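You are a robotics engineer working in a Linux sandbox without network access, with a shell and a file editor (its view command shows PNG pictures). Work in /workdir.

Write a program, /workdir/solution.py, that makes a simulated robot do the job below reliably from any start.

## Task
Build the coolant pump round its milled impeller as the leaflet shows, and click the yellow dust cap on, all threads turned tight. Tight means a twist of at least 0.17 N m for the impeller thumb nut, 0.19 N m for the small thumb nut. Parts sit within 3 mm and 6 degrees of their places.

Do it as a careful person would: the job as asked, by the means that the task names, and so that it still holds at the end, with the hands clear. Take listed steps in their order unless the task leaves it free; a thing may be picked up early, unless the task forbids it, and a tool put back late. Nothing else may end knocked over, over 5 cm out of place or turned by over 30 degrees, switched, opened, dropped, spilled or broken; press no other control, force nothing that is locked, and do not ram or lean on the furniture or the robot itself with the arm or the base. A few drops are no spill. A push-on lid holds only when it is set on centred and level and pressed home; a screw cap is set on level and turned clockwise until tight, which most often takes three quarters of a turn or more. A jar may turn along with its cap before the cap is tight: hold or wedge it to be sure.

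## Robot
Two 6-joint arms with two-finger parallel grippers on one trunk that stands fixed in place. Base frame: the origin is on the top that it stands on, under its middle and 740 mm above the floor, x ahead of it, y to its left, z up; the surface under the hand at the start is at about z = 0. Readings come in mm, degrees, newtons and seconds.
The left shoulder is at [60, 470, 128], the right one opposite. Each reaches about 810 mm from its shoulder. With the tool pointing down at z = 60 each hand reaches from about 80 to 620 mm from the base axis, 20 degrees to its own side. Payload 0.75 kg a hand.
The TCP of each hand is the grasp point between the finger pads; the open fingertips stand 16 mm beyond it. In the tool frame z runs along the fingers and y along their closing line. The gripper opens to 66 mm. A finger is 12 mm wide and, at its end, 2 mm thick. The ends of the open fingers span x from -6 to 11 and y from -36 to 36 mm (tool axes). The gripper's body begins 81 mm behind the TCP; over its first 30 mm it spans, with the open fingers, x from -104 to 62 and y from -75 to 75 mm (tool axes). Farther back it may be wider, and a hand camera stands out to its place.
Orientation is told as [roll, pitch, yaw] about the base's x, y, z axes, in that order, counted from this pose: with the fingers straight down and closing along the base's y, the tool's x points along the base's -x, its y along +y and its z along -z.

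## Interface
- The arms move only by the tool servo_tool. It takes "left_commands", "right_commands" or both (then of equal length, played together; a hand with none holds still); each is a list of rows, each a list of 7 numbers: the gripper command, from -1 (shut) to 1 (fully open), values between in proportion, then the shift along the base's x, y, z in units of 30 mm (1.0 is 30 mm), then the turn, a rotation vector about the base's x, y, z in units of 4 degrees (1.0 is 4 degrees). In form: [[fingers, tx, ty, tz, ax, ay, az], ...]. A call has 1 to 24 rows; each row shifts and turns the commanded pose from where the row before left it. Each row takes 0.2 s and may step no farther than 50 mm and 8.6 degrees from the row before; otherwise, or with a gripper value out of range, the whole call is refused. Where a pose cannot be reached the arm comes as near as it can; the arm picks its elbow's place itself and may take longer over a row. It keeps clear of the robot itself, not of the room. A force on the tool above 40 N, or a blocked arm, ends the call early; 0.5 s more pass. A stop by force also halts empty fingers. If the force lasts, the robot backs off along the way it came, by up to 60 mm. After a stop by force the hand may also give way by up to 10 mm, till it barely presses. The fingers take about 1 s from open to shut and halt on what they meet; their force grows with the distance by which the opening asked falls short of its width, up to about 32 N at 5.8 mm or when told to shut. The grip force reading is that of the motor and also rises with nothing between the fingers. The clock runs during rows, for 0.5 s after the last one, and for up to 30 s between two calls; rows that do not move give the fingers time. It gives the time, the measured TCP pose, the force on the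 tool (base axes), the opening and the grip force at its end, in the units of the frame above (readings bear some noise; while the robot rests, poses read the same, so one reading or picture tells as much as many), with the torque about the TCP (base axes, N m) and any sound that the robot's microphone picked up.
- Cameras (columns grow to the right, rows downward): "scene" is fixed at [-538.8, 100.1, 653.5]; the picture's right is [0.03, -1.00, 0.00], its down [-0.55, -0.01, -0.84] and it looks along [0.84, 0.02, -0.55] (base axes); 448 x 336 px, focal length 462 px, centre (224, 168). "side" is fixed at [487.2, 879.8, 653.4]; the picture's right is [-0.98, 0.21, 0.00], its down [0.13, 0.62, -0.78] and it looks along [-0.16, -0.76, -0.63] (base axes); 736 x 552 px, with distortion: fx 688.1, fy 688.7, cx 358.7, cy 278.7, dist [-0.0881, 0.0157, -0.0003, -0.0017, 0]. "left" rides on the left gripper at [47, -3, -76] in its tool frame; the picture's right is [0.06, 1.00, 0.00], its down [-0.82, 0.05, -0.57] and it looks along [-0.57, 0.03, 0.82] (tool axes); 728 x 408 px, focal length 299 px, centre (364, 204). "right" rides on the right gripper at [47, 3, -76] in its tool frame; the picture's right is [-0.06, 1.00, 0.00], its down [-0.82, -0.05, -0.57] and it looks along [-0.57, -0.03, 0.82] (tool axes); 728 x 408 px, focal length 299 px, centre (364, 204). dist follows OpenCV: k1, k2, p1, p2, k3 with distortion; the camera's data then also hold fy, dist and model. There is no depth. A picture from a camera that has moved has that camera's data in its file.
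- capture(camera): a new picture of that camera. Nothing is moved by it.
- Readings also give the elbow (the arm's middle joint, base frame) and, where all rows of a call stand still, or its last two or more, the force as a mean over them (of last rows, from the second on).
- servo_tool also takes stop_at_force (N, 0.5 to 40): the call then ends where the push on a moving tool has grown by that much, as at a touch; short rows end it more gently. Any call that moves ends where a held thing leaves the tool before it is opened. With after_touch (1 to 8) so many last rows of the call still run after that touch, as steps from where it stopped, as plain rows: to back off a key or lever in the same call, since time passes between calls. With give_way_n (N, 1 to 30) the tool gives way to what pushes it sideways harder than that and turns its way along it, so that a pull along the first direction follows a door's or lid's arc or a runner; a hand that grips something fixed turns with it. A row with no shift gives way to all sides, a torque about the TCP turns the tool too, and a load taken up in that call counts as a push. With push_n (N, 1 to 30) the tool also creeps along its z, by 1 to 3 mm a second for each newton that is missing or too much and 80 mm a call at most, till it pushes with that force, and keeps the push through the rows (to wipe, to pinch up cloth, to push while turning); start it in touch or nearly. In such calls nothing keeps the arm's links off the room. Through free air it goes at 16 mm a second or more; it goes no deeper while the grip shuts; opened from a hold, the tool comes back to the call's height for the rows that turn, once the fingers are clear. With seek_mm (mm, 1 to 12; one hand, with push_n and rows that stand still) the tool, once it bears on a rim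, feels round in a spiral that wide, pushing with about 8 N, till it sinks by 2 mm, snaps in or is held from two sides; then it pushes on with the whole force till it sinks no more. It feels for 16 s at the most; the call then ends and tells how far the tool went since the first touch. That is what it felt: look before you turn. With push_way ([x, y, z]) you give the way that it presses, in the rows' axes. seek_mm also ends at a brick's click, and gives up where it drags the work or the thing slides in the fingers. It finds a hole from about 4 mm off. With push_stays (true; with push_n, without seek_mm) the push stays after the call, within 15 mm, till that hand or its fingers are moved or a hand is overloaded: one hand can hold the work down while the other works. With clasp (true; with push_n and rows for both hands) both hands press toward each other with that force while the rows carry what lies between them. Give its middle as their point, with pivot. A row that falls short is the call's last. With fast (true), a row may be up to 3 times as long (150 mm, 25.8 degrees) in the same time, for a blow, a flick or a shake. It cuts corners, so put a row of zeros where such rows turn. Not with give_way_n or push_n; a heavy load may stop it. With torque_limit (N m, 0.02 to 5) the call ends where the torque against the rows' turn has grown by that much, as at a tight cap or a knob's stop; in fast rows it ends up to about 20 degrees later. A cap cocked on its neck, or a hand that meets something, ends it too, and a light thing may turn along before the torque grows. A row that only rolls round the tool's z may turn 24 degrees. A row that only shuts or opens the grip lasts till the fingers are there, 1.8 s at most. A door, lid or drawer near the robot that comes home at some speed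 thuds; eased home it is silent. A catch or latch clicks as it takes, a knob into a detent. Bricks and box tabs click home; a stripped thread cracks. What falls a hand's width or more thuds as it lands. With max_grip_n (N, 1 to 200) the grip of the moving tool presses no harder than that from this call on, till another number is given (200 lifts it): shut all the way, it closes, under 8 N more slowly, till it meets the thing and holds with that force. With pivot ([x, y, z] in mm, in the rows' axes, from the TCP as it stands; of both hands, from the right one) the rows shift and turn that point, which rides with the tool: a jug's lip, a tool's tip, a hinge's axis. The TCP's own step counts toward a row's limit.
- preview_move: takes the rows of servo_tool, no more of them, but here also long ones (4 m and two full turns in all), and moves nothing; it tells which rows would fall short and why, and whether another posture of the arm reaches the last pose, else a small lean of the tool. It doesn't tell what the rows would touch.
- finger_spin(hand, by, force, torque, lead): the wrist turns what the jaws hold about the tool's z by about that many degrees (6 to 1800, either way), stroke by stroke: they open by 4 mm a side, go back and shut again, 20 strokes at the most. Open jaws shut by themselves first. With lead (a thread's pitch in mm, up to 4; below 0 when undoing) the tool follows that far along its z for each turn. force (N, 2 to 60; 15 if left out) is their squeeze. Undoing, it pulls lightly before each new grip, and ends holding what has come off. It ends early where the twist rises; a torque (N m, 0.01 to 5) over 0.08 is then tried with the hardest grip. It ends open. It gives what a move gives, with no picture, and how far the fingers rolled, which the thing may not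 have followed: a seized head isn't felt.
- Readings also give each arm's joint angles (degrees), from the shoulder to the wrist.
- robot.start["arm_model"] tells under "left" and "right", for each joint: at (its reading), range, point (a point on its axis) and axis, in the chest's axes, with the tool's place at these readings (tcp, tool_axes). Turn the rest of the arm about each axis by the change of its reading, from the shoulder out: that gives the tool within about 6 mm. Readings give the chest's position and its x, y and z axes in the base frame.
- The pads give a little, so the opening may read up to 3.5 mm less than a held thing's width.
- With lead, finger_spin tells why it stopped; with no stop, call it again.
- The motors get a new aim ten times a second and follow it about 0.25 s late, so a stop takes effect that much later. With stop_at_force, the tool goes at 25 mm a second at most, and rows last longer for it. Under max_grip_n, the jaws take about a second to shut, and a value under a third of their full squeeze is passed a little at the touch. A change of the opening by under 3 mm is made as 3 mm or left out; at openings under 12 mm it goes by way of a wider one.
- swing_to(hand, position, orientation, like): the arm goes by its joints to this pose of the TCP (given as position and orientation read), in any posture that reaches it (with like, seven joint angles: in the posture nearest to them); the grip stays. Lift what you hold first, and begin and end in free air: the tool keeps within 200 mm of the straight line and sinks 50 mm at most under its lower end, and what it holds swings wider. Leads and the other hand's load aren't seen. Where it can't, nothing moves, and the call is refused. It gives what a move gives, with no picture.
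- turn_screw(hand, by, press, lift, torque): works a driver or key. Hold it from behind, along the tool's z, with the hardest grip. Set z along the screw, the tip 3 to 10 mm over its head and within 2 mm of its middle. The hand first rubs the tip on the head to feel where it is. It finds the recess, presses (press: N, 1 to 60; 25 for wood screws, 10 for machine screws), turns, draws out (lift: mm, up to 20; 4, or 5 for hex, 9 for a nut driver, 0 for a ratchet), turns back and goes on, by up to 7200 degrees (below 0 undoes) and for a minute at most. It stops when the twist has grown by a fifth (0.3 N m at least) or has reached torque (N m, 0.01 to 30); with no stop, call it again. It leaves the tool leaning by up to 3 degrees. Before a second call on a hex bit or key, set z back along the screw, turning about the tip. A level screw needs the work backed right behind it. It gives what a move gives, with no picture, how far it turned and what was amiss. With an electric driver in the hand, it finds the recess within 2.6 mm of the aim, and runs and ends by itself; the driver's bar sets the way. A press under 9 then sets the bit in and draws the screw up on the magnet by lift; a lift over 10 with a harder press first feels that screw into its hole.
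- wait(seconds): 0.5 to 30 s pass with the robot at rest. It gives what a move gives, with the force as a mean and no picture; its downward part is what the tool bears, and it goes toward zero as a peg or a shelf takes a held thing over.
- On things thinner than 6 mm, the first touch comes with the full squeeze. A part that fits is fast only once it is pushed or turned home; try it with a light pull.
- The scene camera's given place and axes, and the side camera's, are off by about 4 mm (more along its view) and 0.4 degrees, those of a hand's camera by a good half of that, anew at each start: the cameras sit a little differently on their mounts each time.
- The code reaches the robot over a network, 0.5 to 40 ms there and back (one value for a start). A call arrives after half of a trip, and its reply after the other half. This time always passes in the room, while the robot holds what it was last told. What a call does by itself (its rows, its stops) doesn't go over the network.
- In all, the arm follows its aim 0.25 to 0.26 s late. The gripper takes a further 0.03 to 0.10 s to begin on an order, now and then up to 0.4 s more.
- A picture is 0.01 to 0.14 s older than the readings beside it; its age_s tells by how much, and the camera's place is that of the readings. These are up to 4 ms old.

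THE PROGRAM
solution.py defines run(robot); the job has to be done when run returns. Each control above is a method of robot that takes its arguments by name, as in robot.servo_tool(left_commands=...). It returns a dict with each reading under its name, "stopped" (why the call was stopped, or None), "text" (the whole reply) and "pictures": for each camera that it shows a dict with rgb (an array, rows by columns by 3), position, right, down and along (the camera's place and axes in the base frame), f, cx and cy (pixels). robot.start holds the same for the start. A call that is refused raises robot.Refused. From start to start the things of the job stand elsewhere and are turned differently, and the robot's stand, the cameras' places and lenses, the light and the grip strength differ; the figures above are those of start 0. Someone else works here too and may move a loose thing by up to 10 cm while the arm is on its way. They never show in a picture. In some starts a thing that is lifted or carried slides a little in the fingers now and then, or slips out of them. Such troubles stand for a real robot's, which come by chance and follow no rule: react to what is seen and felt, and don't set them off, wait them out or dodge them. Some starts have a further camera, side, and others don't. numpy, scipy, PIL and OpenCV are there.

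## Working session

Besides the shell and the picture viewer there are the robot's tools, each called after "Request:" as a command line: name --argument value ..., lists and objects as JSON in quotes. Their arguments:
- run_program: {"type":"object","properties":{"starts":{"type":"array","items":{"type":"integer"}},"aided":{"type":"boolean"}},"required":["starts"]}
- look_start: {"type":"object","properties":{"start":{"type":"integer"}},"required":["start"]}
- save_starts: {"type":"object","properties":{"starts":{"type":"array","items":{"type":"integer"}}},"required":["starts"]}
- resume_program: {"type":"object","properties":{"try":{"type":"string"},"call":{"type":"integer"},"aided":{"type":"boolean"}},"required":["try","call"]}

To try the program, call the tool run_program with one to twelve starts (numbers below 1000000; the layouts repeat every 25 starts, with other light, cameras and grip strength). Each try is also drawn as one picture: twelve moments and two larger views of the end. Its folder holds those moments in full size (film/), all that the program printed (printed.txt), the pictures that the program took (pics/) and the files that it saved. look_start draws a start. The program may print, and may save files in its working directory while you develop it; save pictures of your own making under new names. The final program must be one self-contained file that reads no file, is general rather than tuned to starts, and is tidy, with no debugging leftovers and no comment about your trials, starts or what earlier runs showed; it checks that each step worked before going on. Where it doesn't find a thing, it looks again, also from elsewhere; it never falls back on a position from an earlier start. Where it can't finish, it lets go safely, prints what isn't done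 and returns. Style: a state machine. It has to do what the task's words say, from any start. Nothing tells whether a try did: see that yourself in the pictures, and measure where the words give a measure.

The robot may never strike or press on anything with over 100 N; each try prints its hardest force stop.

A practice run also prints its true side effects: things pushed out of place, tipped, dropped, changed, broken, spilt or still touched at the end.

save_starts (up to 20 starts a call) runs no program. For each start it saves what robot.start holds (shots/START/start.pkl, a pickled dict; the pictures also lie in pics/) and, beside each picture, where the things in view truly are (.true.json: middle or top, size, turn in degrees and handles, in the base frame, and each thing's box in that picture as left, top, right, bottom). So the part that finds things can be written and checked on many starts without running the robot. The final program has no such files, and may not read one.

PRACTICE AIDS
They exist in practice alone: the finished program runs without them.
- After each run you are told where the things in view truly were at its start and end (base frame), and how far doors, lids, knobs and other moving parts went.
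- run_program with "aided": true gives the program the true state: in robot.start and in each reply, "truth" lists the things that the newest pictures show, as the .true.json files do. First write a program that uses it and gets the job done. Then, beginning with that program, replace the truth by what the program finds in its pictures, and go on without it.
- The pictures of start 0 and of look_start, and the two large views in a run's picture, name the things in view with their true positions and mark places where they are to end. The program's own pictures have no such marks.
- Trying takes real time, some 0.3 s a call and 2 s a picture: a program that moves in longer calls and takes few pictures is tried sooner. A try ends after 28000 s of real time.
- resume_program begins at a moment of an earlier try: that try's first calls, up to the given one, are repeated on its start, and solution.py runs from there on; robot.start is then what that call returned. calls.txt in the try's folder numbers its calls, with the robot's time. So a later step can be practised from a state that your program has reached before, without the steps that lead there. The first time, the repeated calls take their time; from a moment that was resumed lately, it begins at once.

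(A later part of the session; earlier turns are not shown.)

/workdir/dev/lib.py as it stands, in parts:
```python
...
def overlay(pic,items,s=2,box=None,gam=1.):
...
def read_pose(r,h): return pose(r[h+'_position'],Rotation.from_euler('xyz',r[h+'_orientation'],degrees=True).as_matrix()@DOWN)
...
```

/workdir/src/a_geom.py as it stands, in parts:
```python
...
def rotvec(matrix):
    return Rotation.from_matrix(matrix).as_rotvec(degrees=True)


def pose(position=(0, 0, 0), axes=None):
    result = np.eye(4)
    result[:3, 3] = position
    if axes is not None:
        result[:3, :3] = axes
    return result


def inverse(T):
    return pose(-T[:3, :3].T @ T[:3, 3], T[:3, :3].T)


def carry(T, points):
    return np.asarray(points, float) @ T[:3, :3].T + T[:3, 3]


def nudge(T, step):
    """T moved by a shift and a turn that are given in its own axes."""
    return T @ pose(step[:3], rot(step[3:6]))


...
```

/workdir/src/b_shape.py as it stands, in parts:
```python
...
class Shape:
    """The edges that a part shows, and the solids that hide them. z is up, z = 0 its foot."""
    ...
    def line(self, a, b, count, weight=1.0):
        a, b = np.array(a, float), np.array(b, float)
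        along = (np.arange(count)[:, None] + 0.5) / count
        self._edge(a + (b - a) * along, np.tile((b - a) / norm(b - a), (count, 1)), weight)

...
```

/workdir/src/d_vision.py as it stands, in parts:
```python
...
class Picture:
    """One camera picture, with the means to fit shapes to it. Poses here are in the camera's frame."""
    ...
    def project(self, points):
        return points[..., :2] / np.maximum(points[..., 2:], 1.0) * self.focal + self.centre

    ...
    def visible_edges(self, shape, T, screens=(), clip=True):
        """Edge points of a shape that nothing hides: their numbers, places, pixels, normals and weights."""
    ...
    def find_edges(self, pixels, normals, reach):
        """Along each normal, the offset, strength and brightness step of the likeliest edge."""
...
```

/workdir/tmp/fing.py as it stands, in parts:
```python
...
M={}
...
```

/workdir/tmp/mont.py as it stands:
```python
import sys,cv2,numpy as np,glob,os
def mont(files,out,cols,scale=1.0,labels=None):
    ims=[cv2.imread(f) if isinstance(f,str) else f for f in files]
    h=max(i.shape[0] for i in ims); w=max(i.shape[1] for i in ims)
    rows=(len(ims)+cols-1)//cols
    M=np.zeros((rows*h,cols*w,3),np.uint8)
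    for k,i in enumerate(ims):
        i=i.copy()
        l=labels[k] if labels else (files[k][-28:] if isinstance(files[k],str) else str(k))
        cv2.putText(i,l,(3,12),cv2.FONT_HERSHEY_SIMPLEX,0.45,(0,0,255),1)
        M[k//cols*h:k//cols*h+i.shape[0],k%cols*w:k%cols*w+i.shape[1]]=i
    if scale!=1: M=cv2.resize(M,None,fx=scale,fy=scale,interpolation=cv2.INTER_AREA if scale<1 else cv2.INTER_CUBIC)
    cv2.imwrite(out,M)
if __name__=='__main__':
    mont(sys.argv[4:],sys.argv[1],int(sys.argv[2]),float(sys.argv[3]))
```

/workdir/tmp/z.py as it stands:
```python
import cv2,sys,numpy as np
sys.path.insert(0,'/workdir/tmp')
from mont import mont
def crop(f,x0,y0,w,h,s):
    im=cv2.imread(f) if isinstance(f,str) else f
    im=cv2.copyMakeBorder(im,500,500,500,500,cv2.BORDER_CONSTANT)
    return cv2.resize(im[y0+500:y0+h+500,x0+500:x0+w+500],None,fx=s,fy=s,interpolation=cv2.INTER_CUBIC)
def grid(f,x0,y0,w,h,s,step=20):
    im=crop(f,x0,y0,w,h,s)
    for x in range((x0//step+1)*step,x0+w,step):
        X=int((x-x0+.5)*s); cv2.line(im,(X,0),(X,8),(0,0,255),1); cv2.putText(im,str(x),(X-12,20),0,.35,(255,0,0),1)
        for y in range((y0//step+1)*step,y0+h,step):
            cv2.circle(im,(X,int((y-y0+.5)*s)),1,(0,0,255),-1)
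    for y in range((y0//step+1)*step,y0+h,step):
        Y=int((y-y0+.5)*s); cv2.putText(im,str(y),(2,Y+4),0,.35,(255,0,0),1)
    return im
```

View /workdir/tmp/a.png

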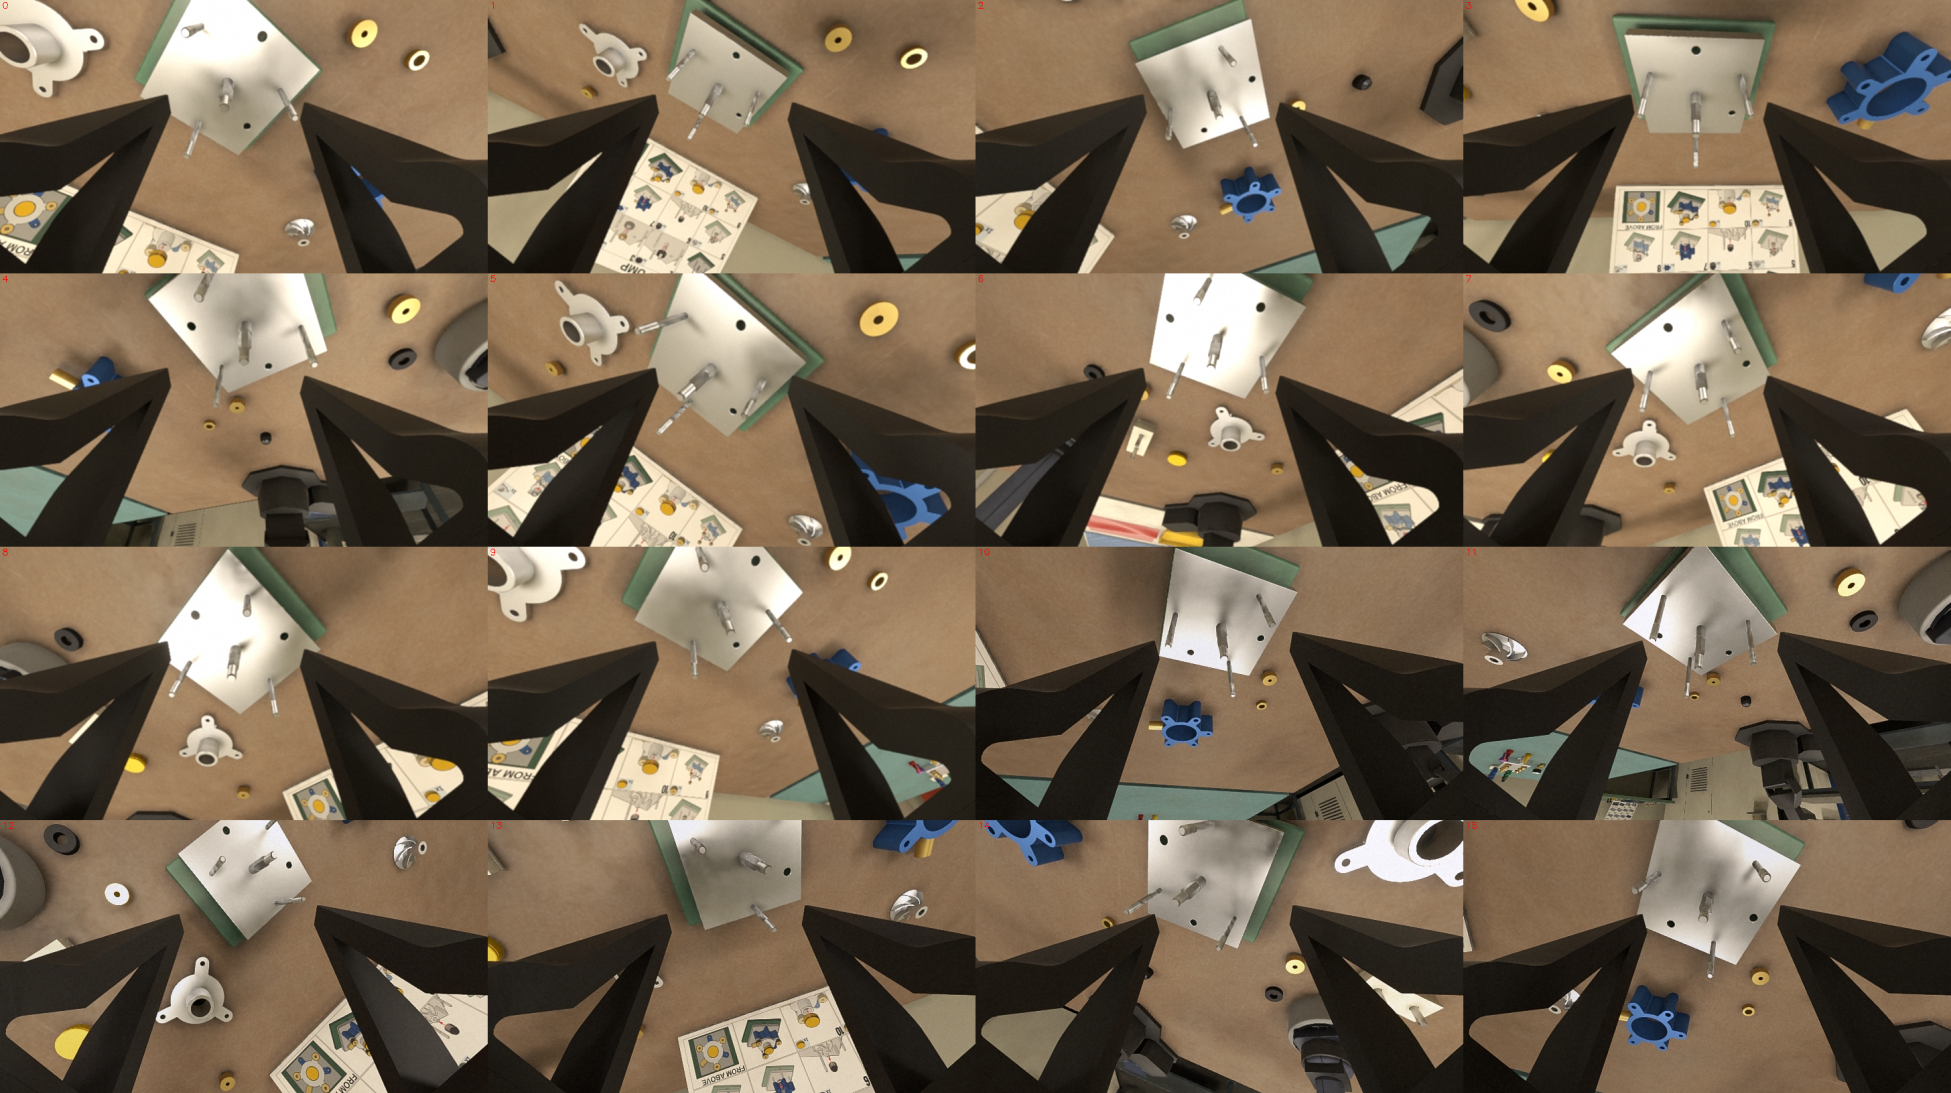

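View /workdir/tmp/b.png

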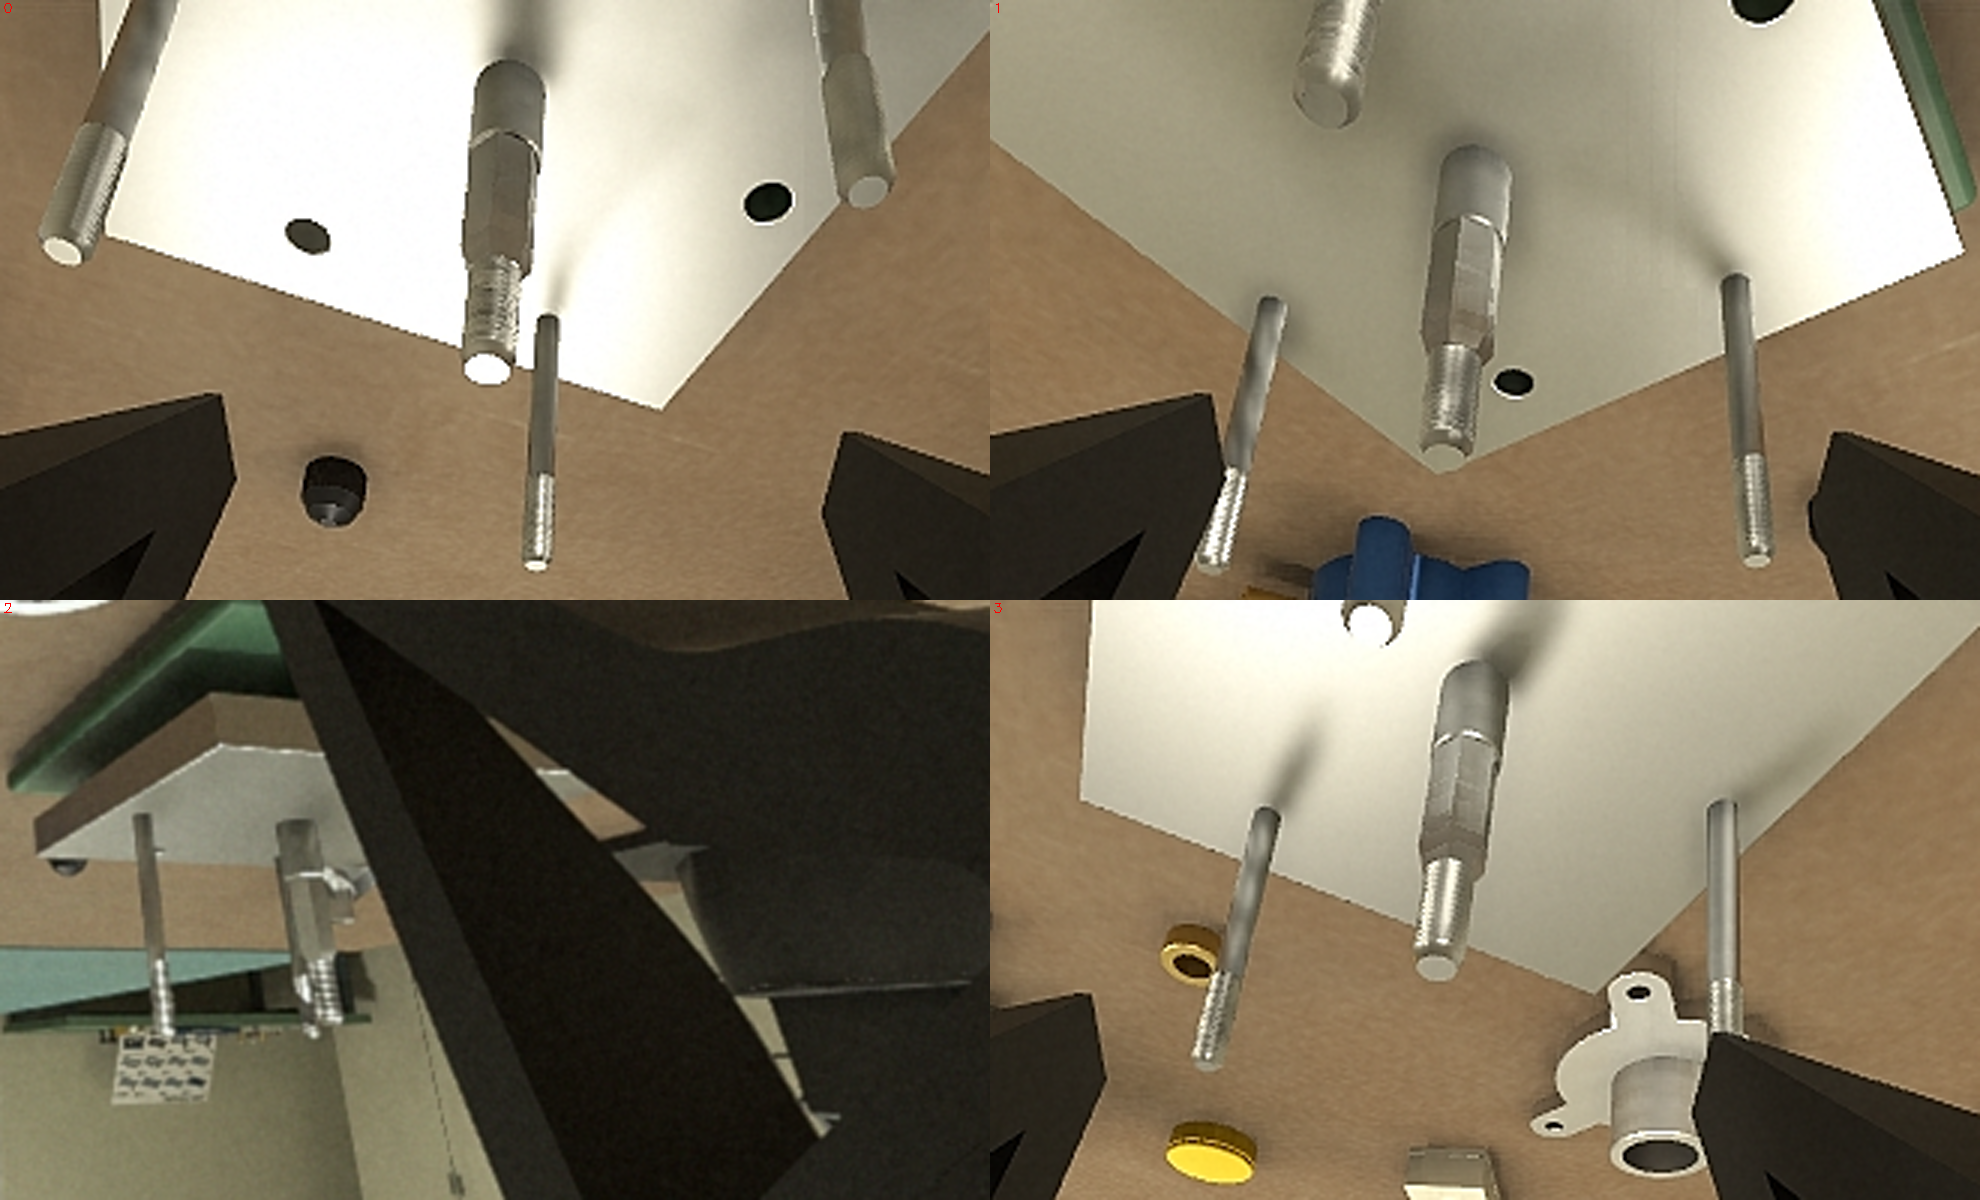

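```bash
cd /workdir; cat > tmp/t2.py <<'E'
exec(open('dev/lib.py').read())
from z import crop
L=pickle.load(open('runs/006_start0/log.pkl','rb'))
caps=[r for t,r in L if t=='cap']
for i,r in enumerate(caps[30:]):
    c=list(r['pictures'])[0]; l=r['last']
    if c in('left','right'):
        p=Picture(r['pictures'][c]); M=inverse(read_pose(l,c))@p.told
        print(i+30,c,l[c+'_width'],M[:3,3],rotvec(M[:3,:3]))
    else: print(i+30,c)
ims=[cv2.convertScaleAbs((list(r['pictures'].values())[0]['rgb'][:,:,::-1]/255.)**.6*255) for r in caps[31:40]]
mont(ims,'tmp/a.png',3,0.9)
E
python3 tmp/t2.py; cat tmp/fing.py
```

```text
30 right 66.1 [ 47.28   2.8  -76.63] [-26.89 -28.53  90.32]
31 right 66.1 [ 46.98   2.75 -76.78] [-26.88 -28.56  90.32]
32 left 50.2 [ 46.93  -2.18 -75.16] [-28.06 -26.39  83.73]
33 right 50.2 [ 47.41   2.56 -76.62] [-26.89 -28.5   90.27]
34 left 33.1 [ 46.93  -2.08 -75.06] [-28.06 -26.48  83.71]
35 right 33.1 [ 47.54   2.6  -76.53] [-26.88 -28.49  90.28]
36 left 25.1 [ 46.93  -2.18 -75.06] [-28.07 -26.41  83.75]
37 right 25.1 [ 47.67   2.63 -76.61] [-26.91 -28.53  90.3 ]
38 left 16.0 [ 47.03  -2.08 -74.86] [-28.06 -26.51  83.73]
39 right 17.1 [ 47.81   2.67 -76.52] [-26.92 -28.51  90.28]
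40 left 8.0 [ 46.96  -2.05 -74.98] [-28.05 -26.47  83.74]
41 right 8.0 [ 47.74   2.7  -76.53] [-26.92 -28.5   90.29]
42 left 0.0 [ 46.83  -2.28 -75.06] [-28.06 -26.42  83.76]
43 right 0.0 [ 47.14   2.73 -76.6 ] [-26.85 -28.47  90.34]
44 right 65.7 [ 46.41   3.24 -76.31] [-26.8  -28.58  90.27]
45 side
46 right 65.7 [ 46.48   3.37 -76.14] [-26.8  -28.7   90.25]
47 side
48 right 65.7 [ 46.55   3.22 -76.22] [-26.87 -28.6   90.25]
49 side
50 right 65.7 [ 46.55   3.45 -76.22] [-26.79 -28.66  90.25]
51 side
52 right 65.7 [ 46.1    3.13 -76.46] [-26.78 -28.61  90.26]
53 side
54 right 65.7 [ 46.18   3.13 -76.4 ] [-26.78 -28.59  90.28]
55 side
56 right 65.7 [ 46.31   3.13 -76.32] [-26.86 -28.65  90.29]
57 side
exec(open('dev/lib.py').read())
st=pickle.load(open('shots/0/start.pkl','rb'))
M={}
for h in ('left','right'):
    Ms=[]
    for i in range(25):
        s=pickle.load(open(f'shots/{i}/start.pkl','rb')); Ms.append(inverse(read_pose(s,h))@Picture(s['pictures'][h]).told)
    M[h]=np.mean(Ms,0); print(h,np.round(M[h],4).tolist(),np.std([step_between(Ms[0],m) for m in Ms],0))
pic=Picture(st['pictures']['left']); C=M['left']
def tri(obs):
    A=[];b=[]
    for (u,v),w,s in obs:
        d=C[:3,:3]@pic.ray((u,v)); d/=norm(d); o=C[:3,3].copy()
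        o[1]=s*o[1]-w/2; d[1]*=s
        Pm=np.eye(3)-np.outer(d,d); A.append(Pm); b.append(Pm@o)
    A=np.vstack(A);b=np.concatenate(b); x=np.linalg.lstsq(A,b,rcond=None)[0]; return x,np.abs(A@x-b).max()
print('a',tri([((253.2,131),66.1,-1),((460.3,143.4),66.1,1),((306,134),33.1,-1),((409.5,140.3),33.1,1)]))
print('b',tri([((258.6,159),66.1,-1),((453.4,171),66.1,1),((308,162),33.1,-1),((405.4,167.5),33.1,1)]))
print('notch',tri([((231,176),66.1,-1),((478,190),66.1,1),((290.5,180),33.1,-1),((421,187),33.1,1)]))
print('dip',tri([((84,200),66.1,-1),((615,227),66.1,1),((200,206),33.1,-1),((507,222),33.1,1)]))
print('knee',tri([((149,187),0,-1),((552,207),0,1),((688,213),33.1,1)]))
print('kneeside',tri([((57,300),0,-1),((632,315),0,1)]),tri([((73,300),33.1,-1),((617,315),33.1,1),((278,310),0,-1),((427,315),0,1)]))
```

View /workdir/tmp/a.png

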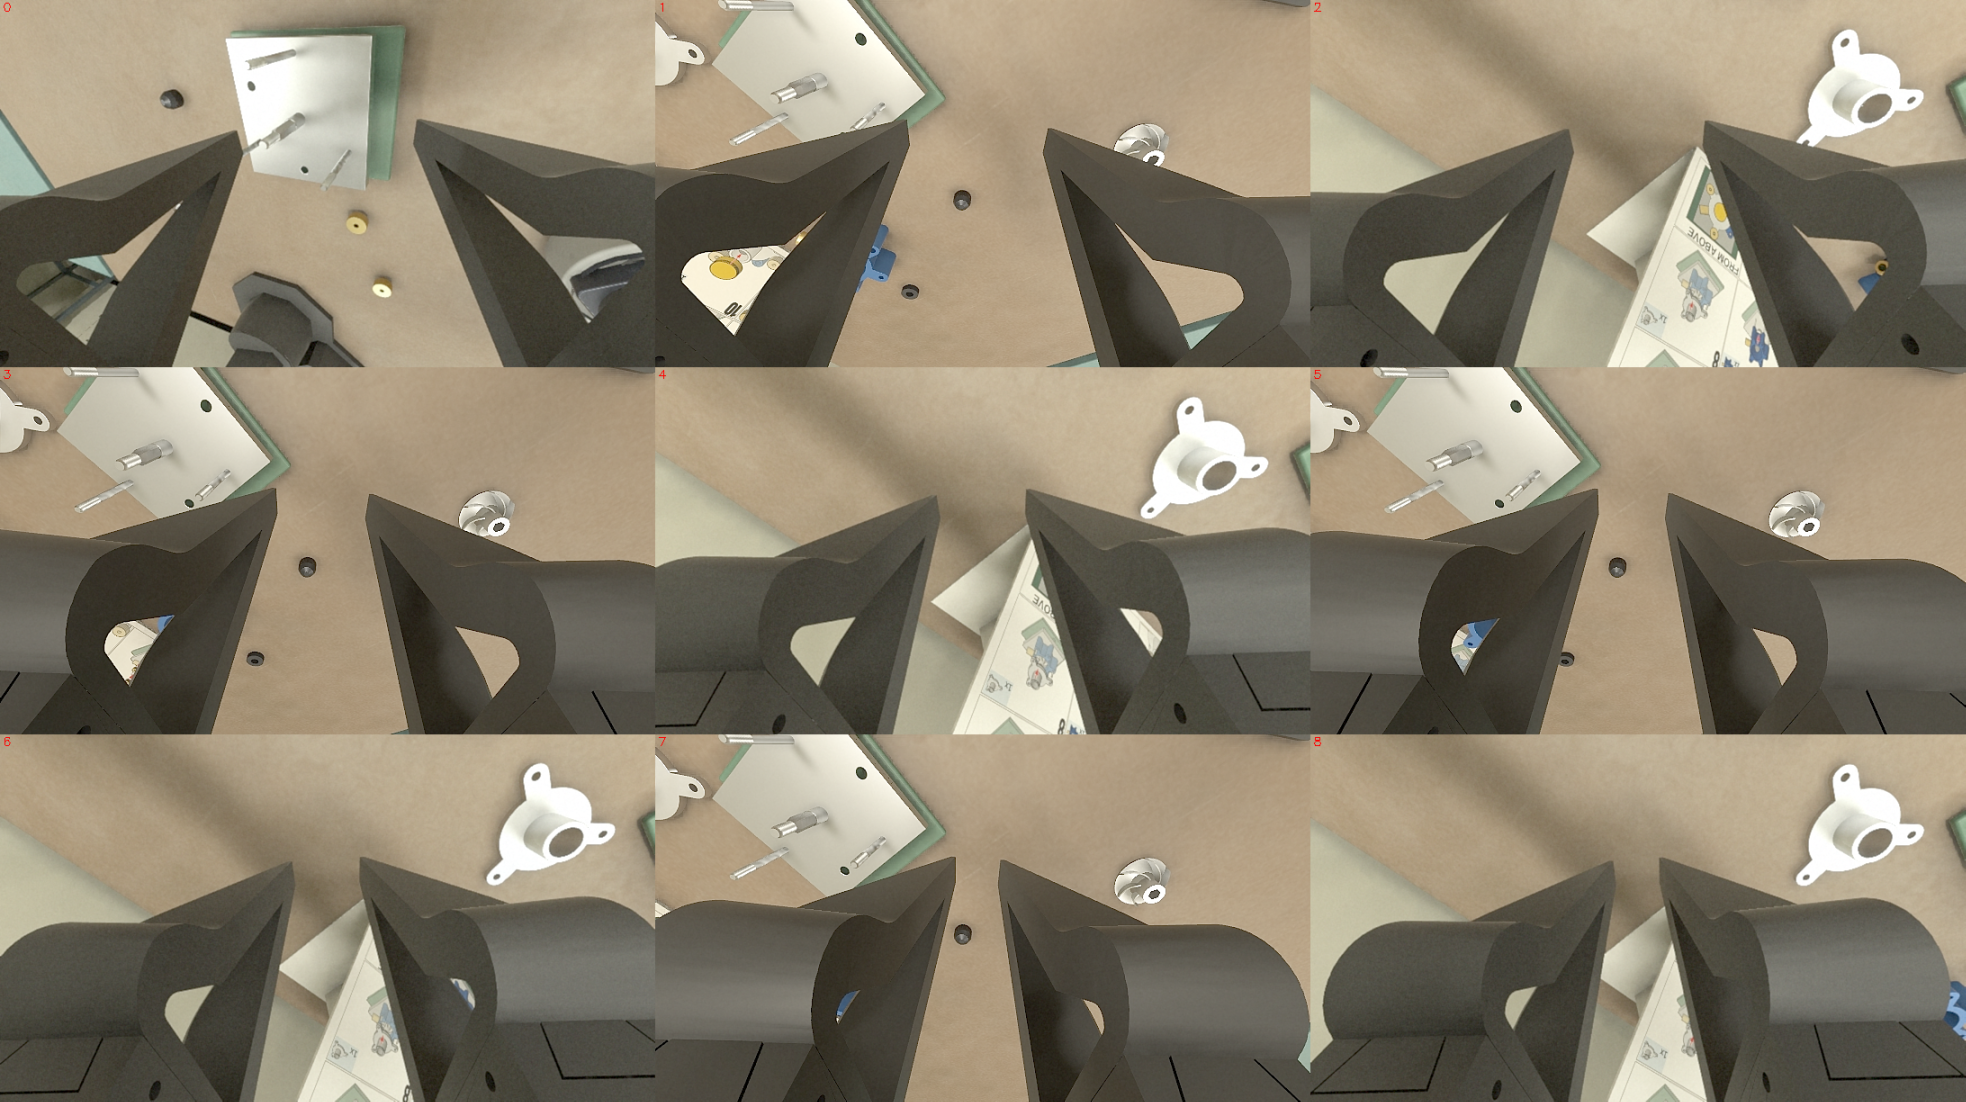

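```bash
cd /workdir; cat > tmp/fing2.py <<'E'
exec(open('dev/lib.py').read())
from scipy.optimize import least_squares
MOUNT={'left':pose([47,-3,-76],Rotation.from_matrix([[0.0599,-0.8168,-0.5738],[0.9982,0.0489,0.0346],[0,-0.5749,0.8182]]).as_matrix()),
'right':pose([47,3,-76],Rotation.from_matrix([[-0.0597,-0.8168,-0.5738],[0.9982,-0.0489,-0.0342],[0,-0.5748,0.8183]]).as_matrix())}
print({h:rotvec(M[:3,:3]) for h,M in MOUNT.items()})
# points: A outer tip, B outer far, C tip +x inner, D tip -x inner, E inner far
def lines(x):
    A=[x[0],x[1],16.];B=[x[2],x[3],-30.];C=[9,x[4],x[5]];D=[-1.,x[6],x[7]];D2=[x[8],x[9],15.];E=[x[10],x[11],-40.]
    return [(A,B),(C,D),(D2,E)]
def mk(x,w):
    s=Shape()
    for sg in(-1,1):
        for (a,b),n in zip(lines(x),(14,8,14)):
            f=lambda p:(p[0],sg*(p[1]+w/2),p[2])
            s.line(f(a),f(b),n)
    return s
x=np.array([9,2.4,21.5,22,0.4,16,0.5,16,-2,.5,-14,5.])
views=[]
for i in range(25):
    s=pickle.load(open(f'shots/{i}/start.pkl','rb'))
    for h in MOUNT: views.append(((i,h),Picture(s['pictures'][h]),s[h+'_width']))
L=pickle.load(open('runs/006_start0/log.pkl','rb'))
for r in [r for t,r in L if t=='cap'][32:42]:
    c=list(r['pictures'])[0]; views.append(((0,c),Picture(r['pictures'][c]),r['last'][c+'_width']))
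del L
keys=sorted({v[0] for v in views}); P={k:np.zeros(6) for k in keys}
def T_of(k,p): return inverse(nudge(MOUNT[k[1]],p))
def observe(reach):
    obs=[]
    for k,pic,w in views:
        T=T_of(k,P[k]); idx,pt,uv,n,wt=pic.visible_edges(mk(x,w),T)
        # darkness edge only
        off,st,br=pic.find_edges(uv,n,reach); ok=st>4
        obs.append((k,pic,w,idx[ok],(uv+n*off[:,None])[ok],n[ok]))
    return obs
for reach in (25,12,6,3,2,2):
    obs=observe(reach)
    def res(z):
        out=[]; cache={}
        Ts={k:T_of(k,z[12+6*j:18+6*j]) for j,k in enumerate(keys)}
        for k,pic,w,idx,f,n in obs:
            if w not in cache: cache[w]=mk(z[:12],w).points
            out.append(((pic.project(carry(Ts[k],cache[w][idx]))-f)*n).sum(1))
        out.append((z[12:].reshape(-1,6)/[2,2,2,.25,.25,.25]).ravel()*.5); out.append((z[:12]-x)*.05)
        return np.concatenate(out)
    z=least_squares(res,np.r_[x,np.concatenate([P[k] for k in keys])],loss='soft_l1',f_scale=reach/5,max_nfev=8).x
    x=z[:12]; P={k:z[12+6*j:18+6*j] for j,k in enumerate(keys)}
    print(reach,x,np.median(np.abs(res(z))),np.std(list(P.values()),0),np.mean(list(P.values()),0),flush=True)
print(lines(x.round(2)))
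print(P[(0,'left')],P[(0,'right')])
mont([overlay(v[1],[(mk(x,v[2]),T_of(v[0],P[v[0]]))],1,gam=.7) for v in views[4:10]+views[50:60:2]+views[59:]],'tmp/a.png',3,.9)
E
time python3 tmp/fing2.py
```

```text
{'left': array([-28.08, -26.44,  83.63]), 'right': array([-26.86, -28.51,  90.21])}
25 [  9.94   0.13  17.61  29.99   0.02  17.33  -0.06  17.13  -1.04  -0.03 -20.43   5.64] 0.3031186977992304 [1.33 1.24 2.48 0.66 0.85 0.28] [ 0.02 -1.21  0.55  0.03  0.07  0.02]
12 [  9.72   0.88  18.24  23.05   0.02  17.13  -0.13  16.75  -1.09  -0.06 -21.5    5.76] 0.15483438811812938 [1.36 1.25 2.44 0.21 0.43 0.17] [ 0.14 -1.1   0.57 -0.02  0.01  0.01]
6 [  8.36   2.12  17.71  21.75  -0.04  15.66  -0.14  15.48  -1.37  -0.1  -21.5    5.55] 0.09794371411976477 [1.28 1.15 2.42 0.12 0.26 0.12] [ 0.19  0.09 -0.08 -0.01 -0.03  0.02]
3 [  8.49   2.15  17.82  21.74  -0.04  15.63  -0.14  15.49  -1.23  -0.09 -21.43   5.57] 0.08454945460329256 [1.29 1.17 2.42 0.11 0.24 0.11] [ 0.2  -0.01 -0.12 -0.01 -0.03  0.02]
2 [  8.5    2.18  17.86  21.71  -0.04  15.6   -0.14  15.46  -1.19  -0.09 -21.38   5.57] 0.08090689509243075 [1.29 1.16 2.42 0.11 0.25 0.11] [ 0.2  -0.03 -0.17 -0.01 -0.03  0.02]
2 [  8.5    2.2   17.86  21.7   -0.04  15.6   -0.14  15.45  -1.2   -0.09 -21.38   5.57] 0.08012795366002251 [1.29 1.16 2.42 0.11 0.25 0.11] [ 0.2  -0.03 -0.17 -0.01 -0.03  0.02]
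[([np.float64(8.5), np.float64(2.2), 16.0], [np.float64(17.86), np.float64(21.7), -30.0]), ([9, np.float64(-0.04), np.float64(15.6)], [-1.0, np.float64(-0.14), np.float64(15.45)]), ([np.float64(-1.2), np.float64(-0.09), 15.0], [np.float64(-21.38), np.float64(5.57), -40.0])]
[ 2.04 -0.15  1.51  0.01  0.18 -0.06] [ 0.68  0.29 -1.72  0.06 -0.4   0.11]
real	0m37.627s
user	0m45.772s
sys	0m0.657s
```

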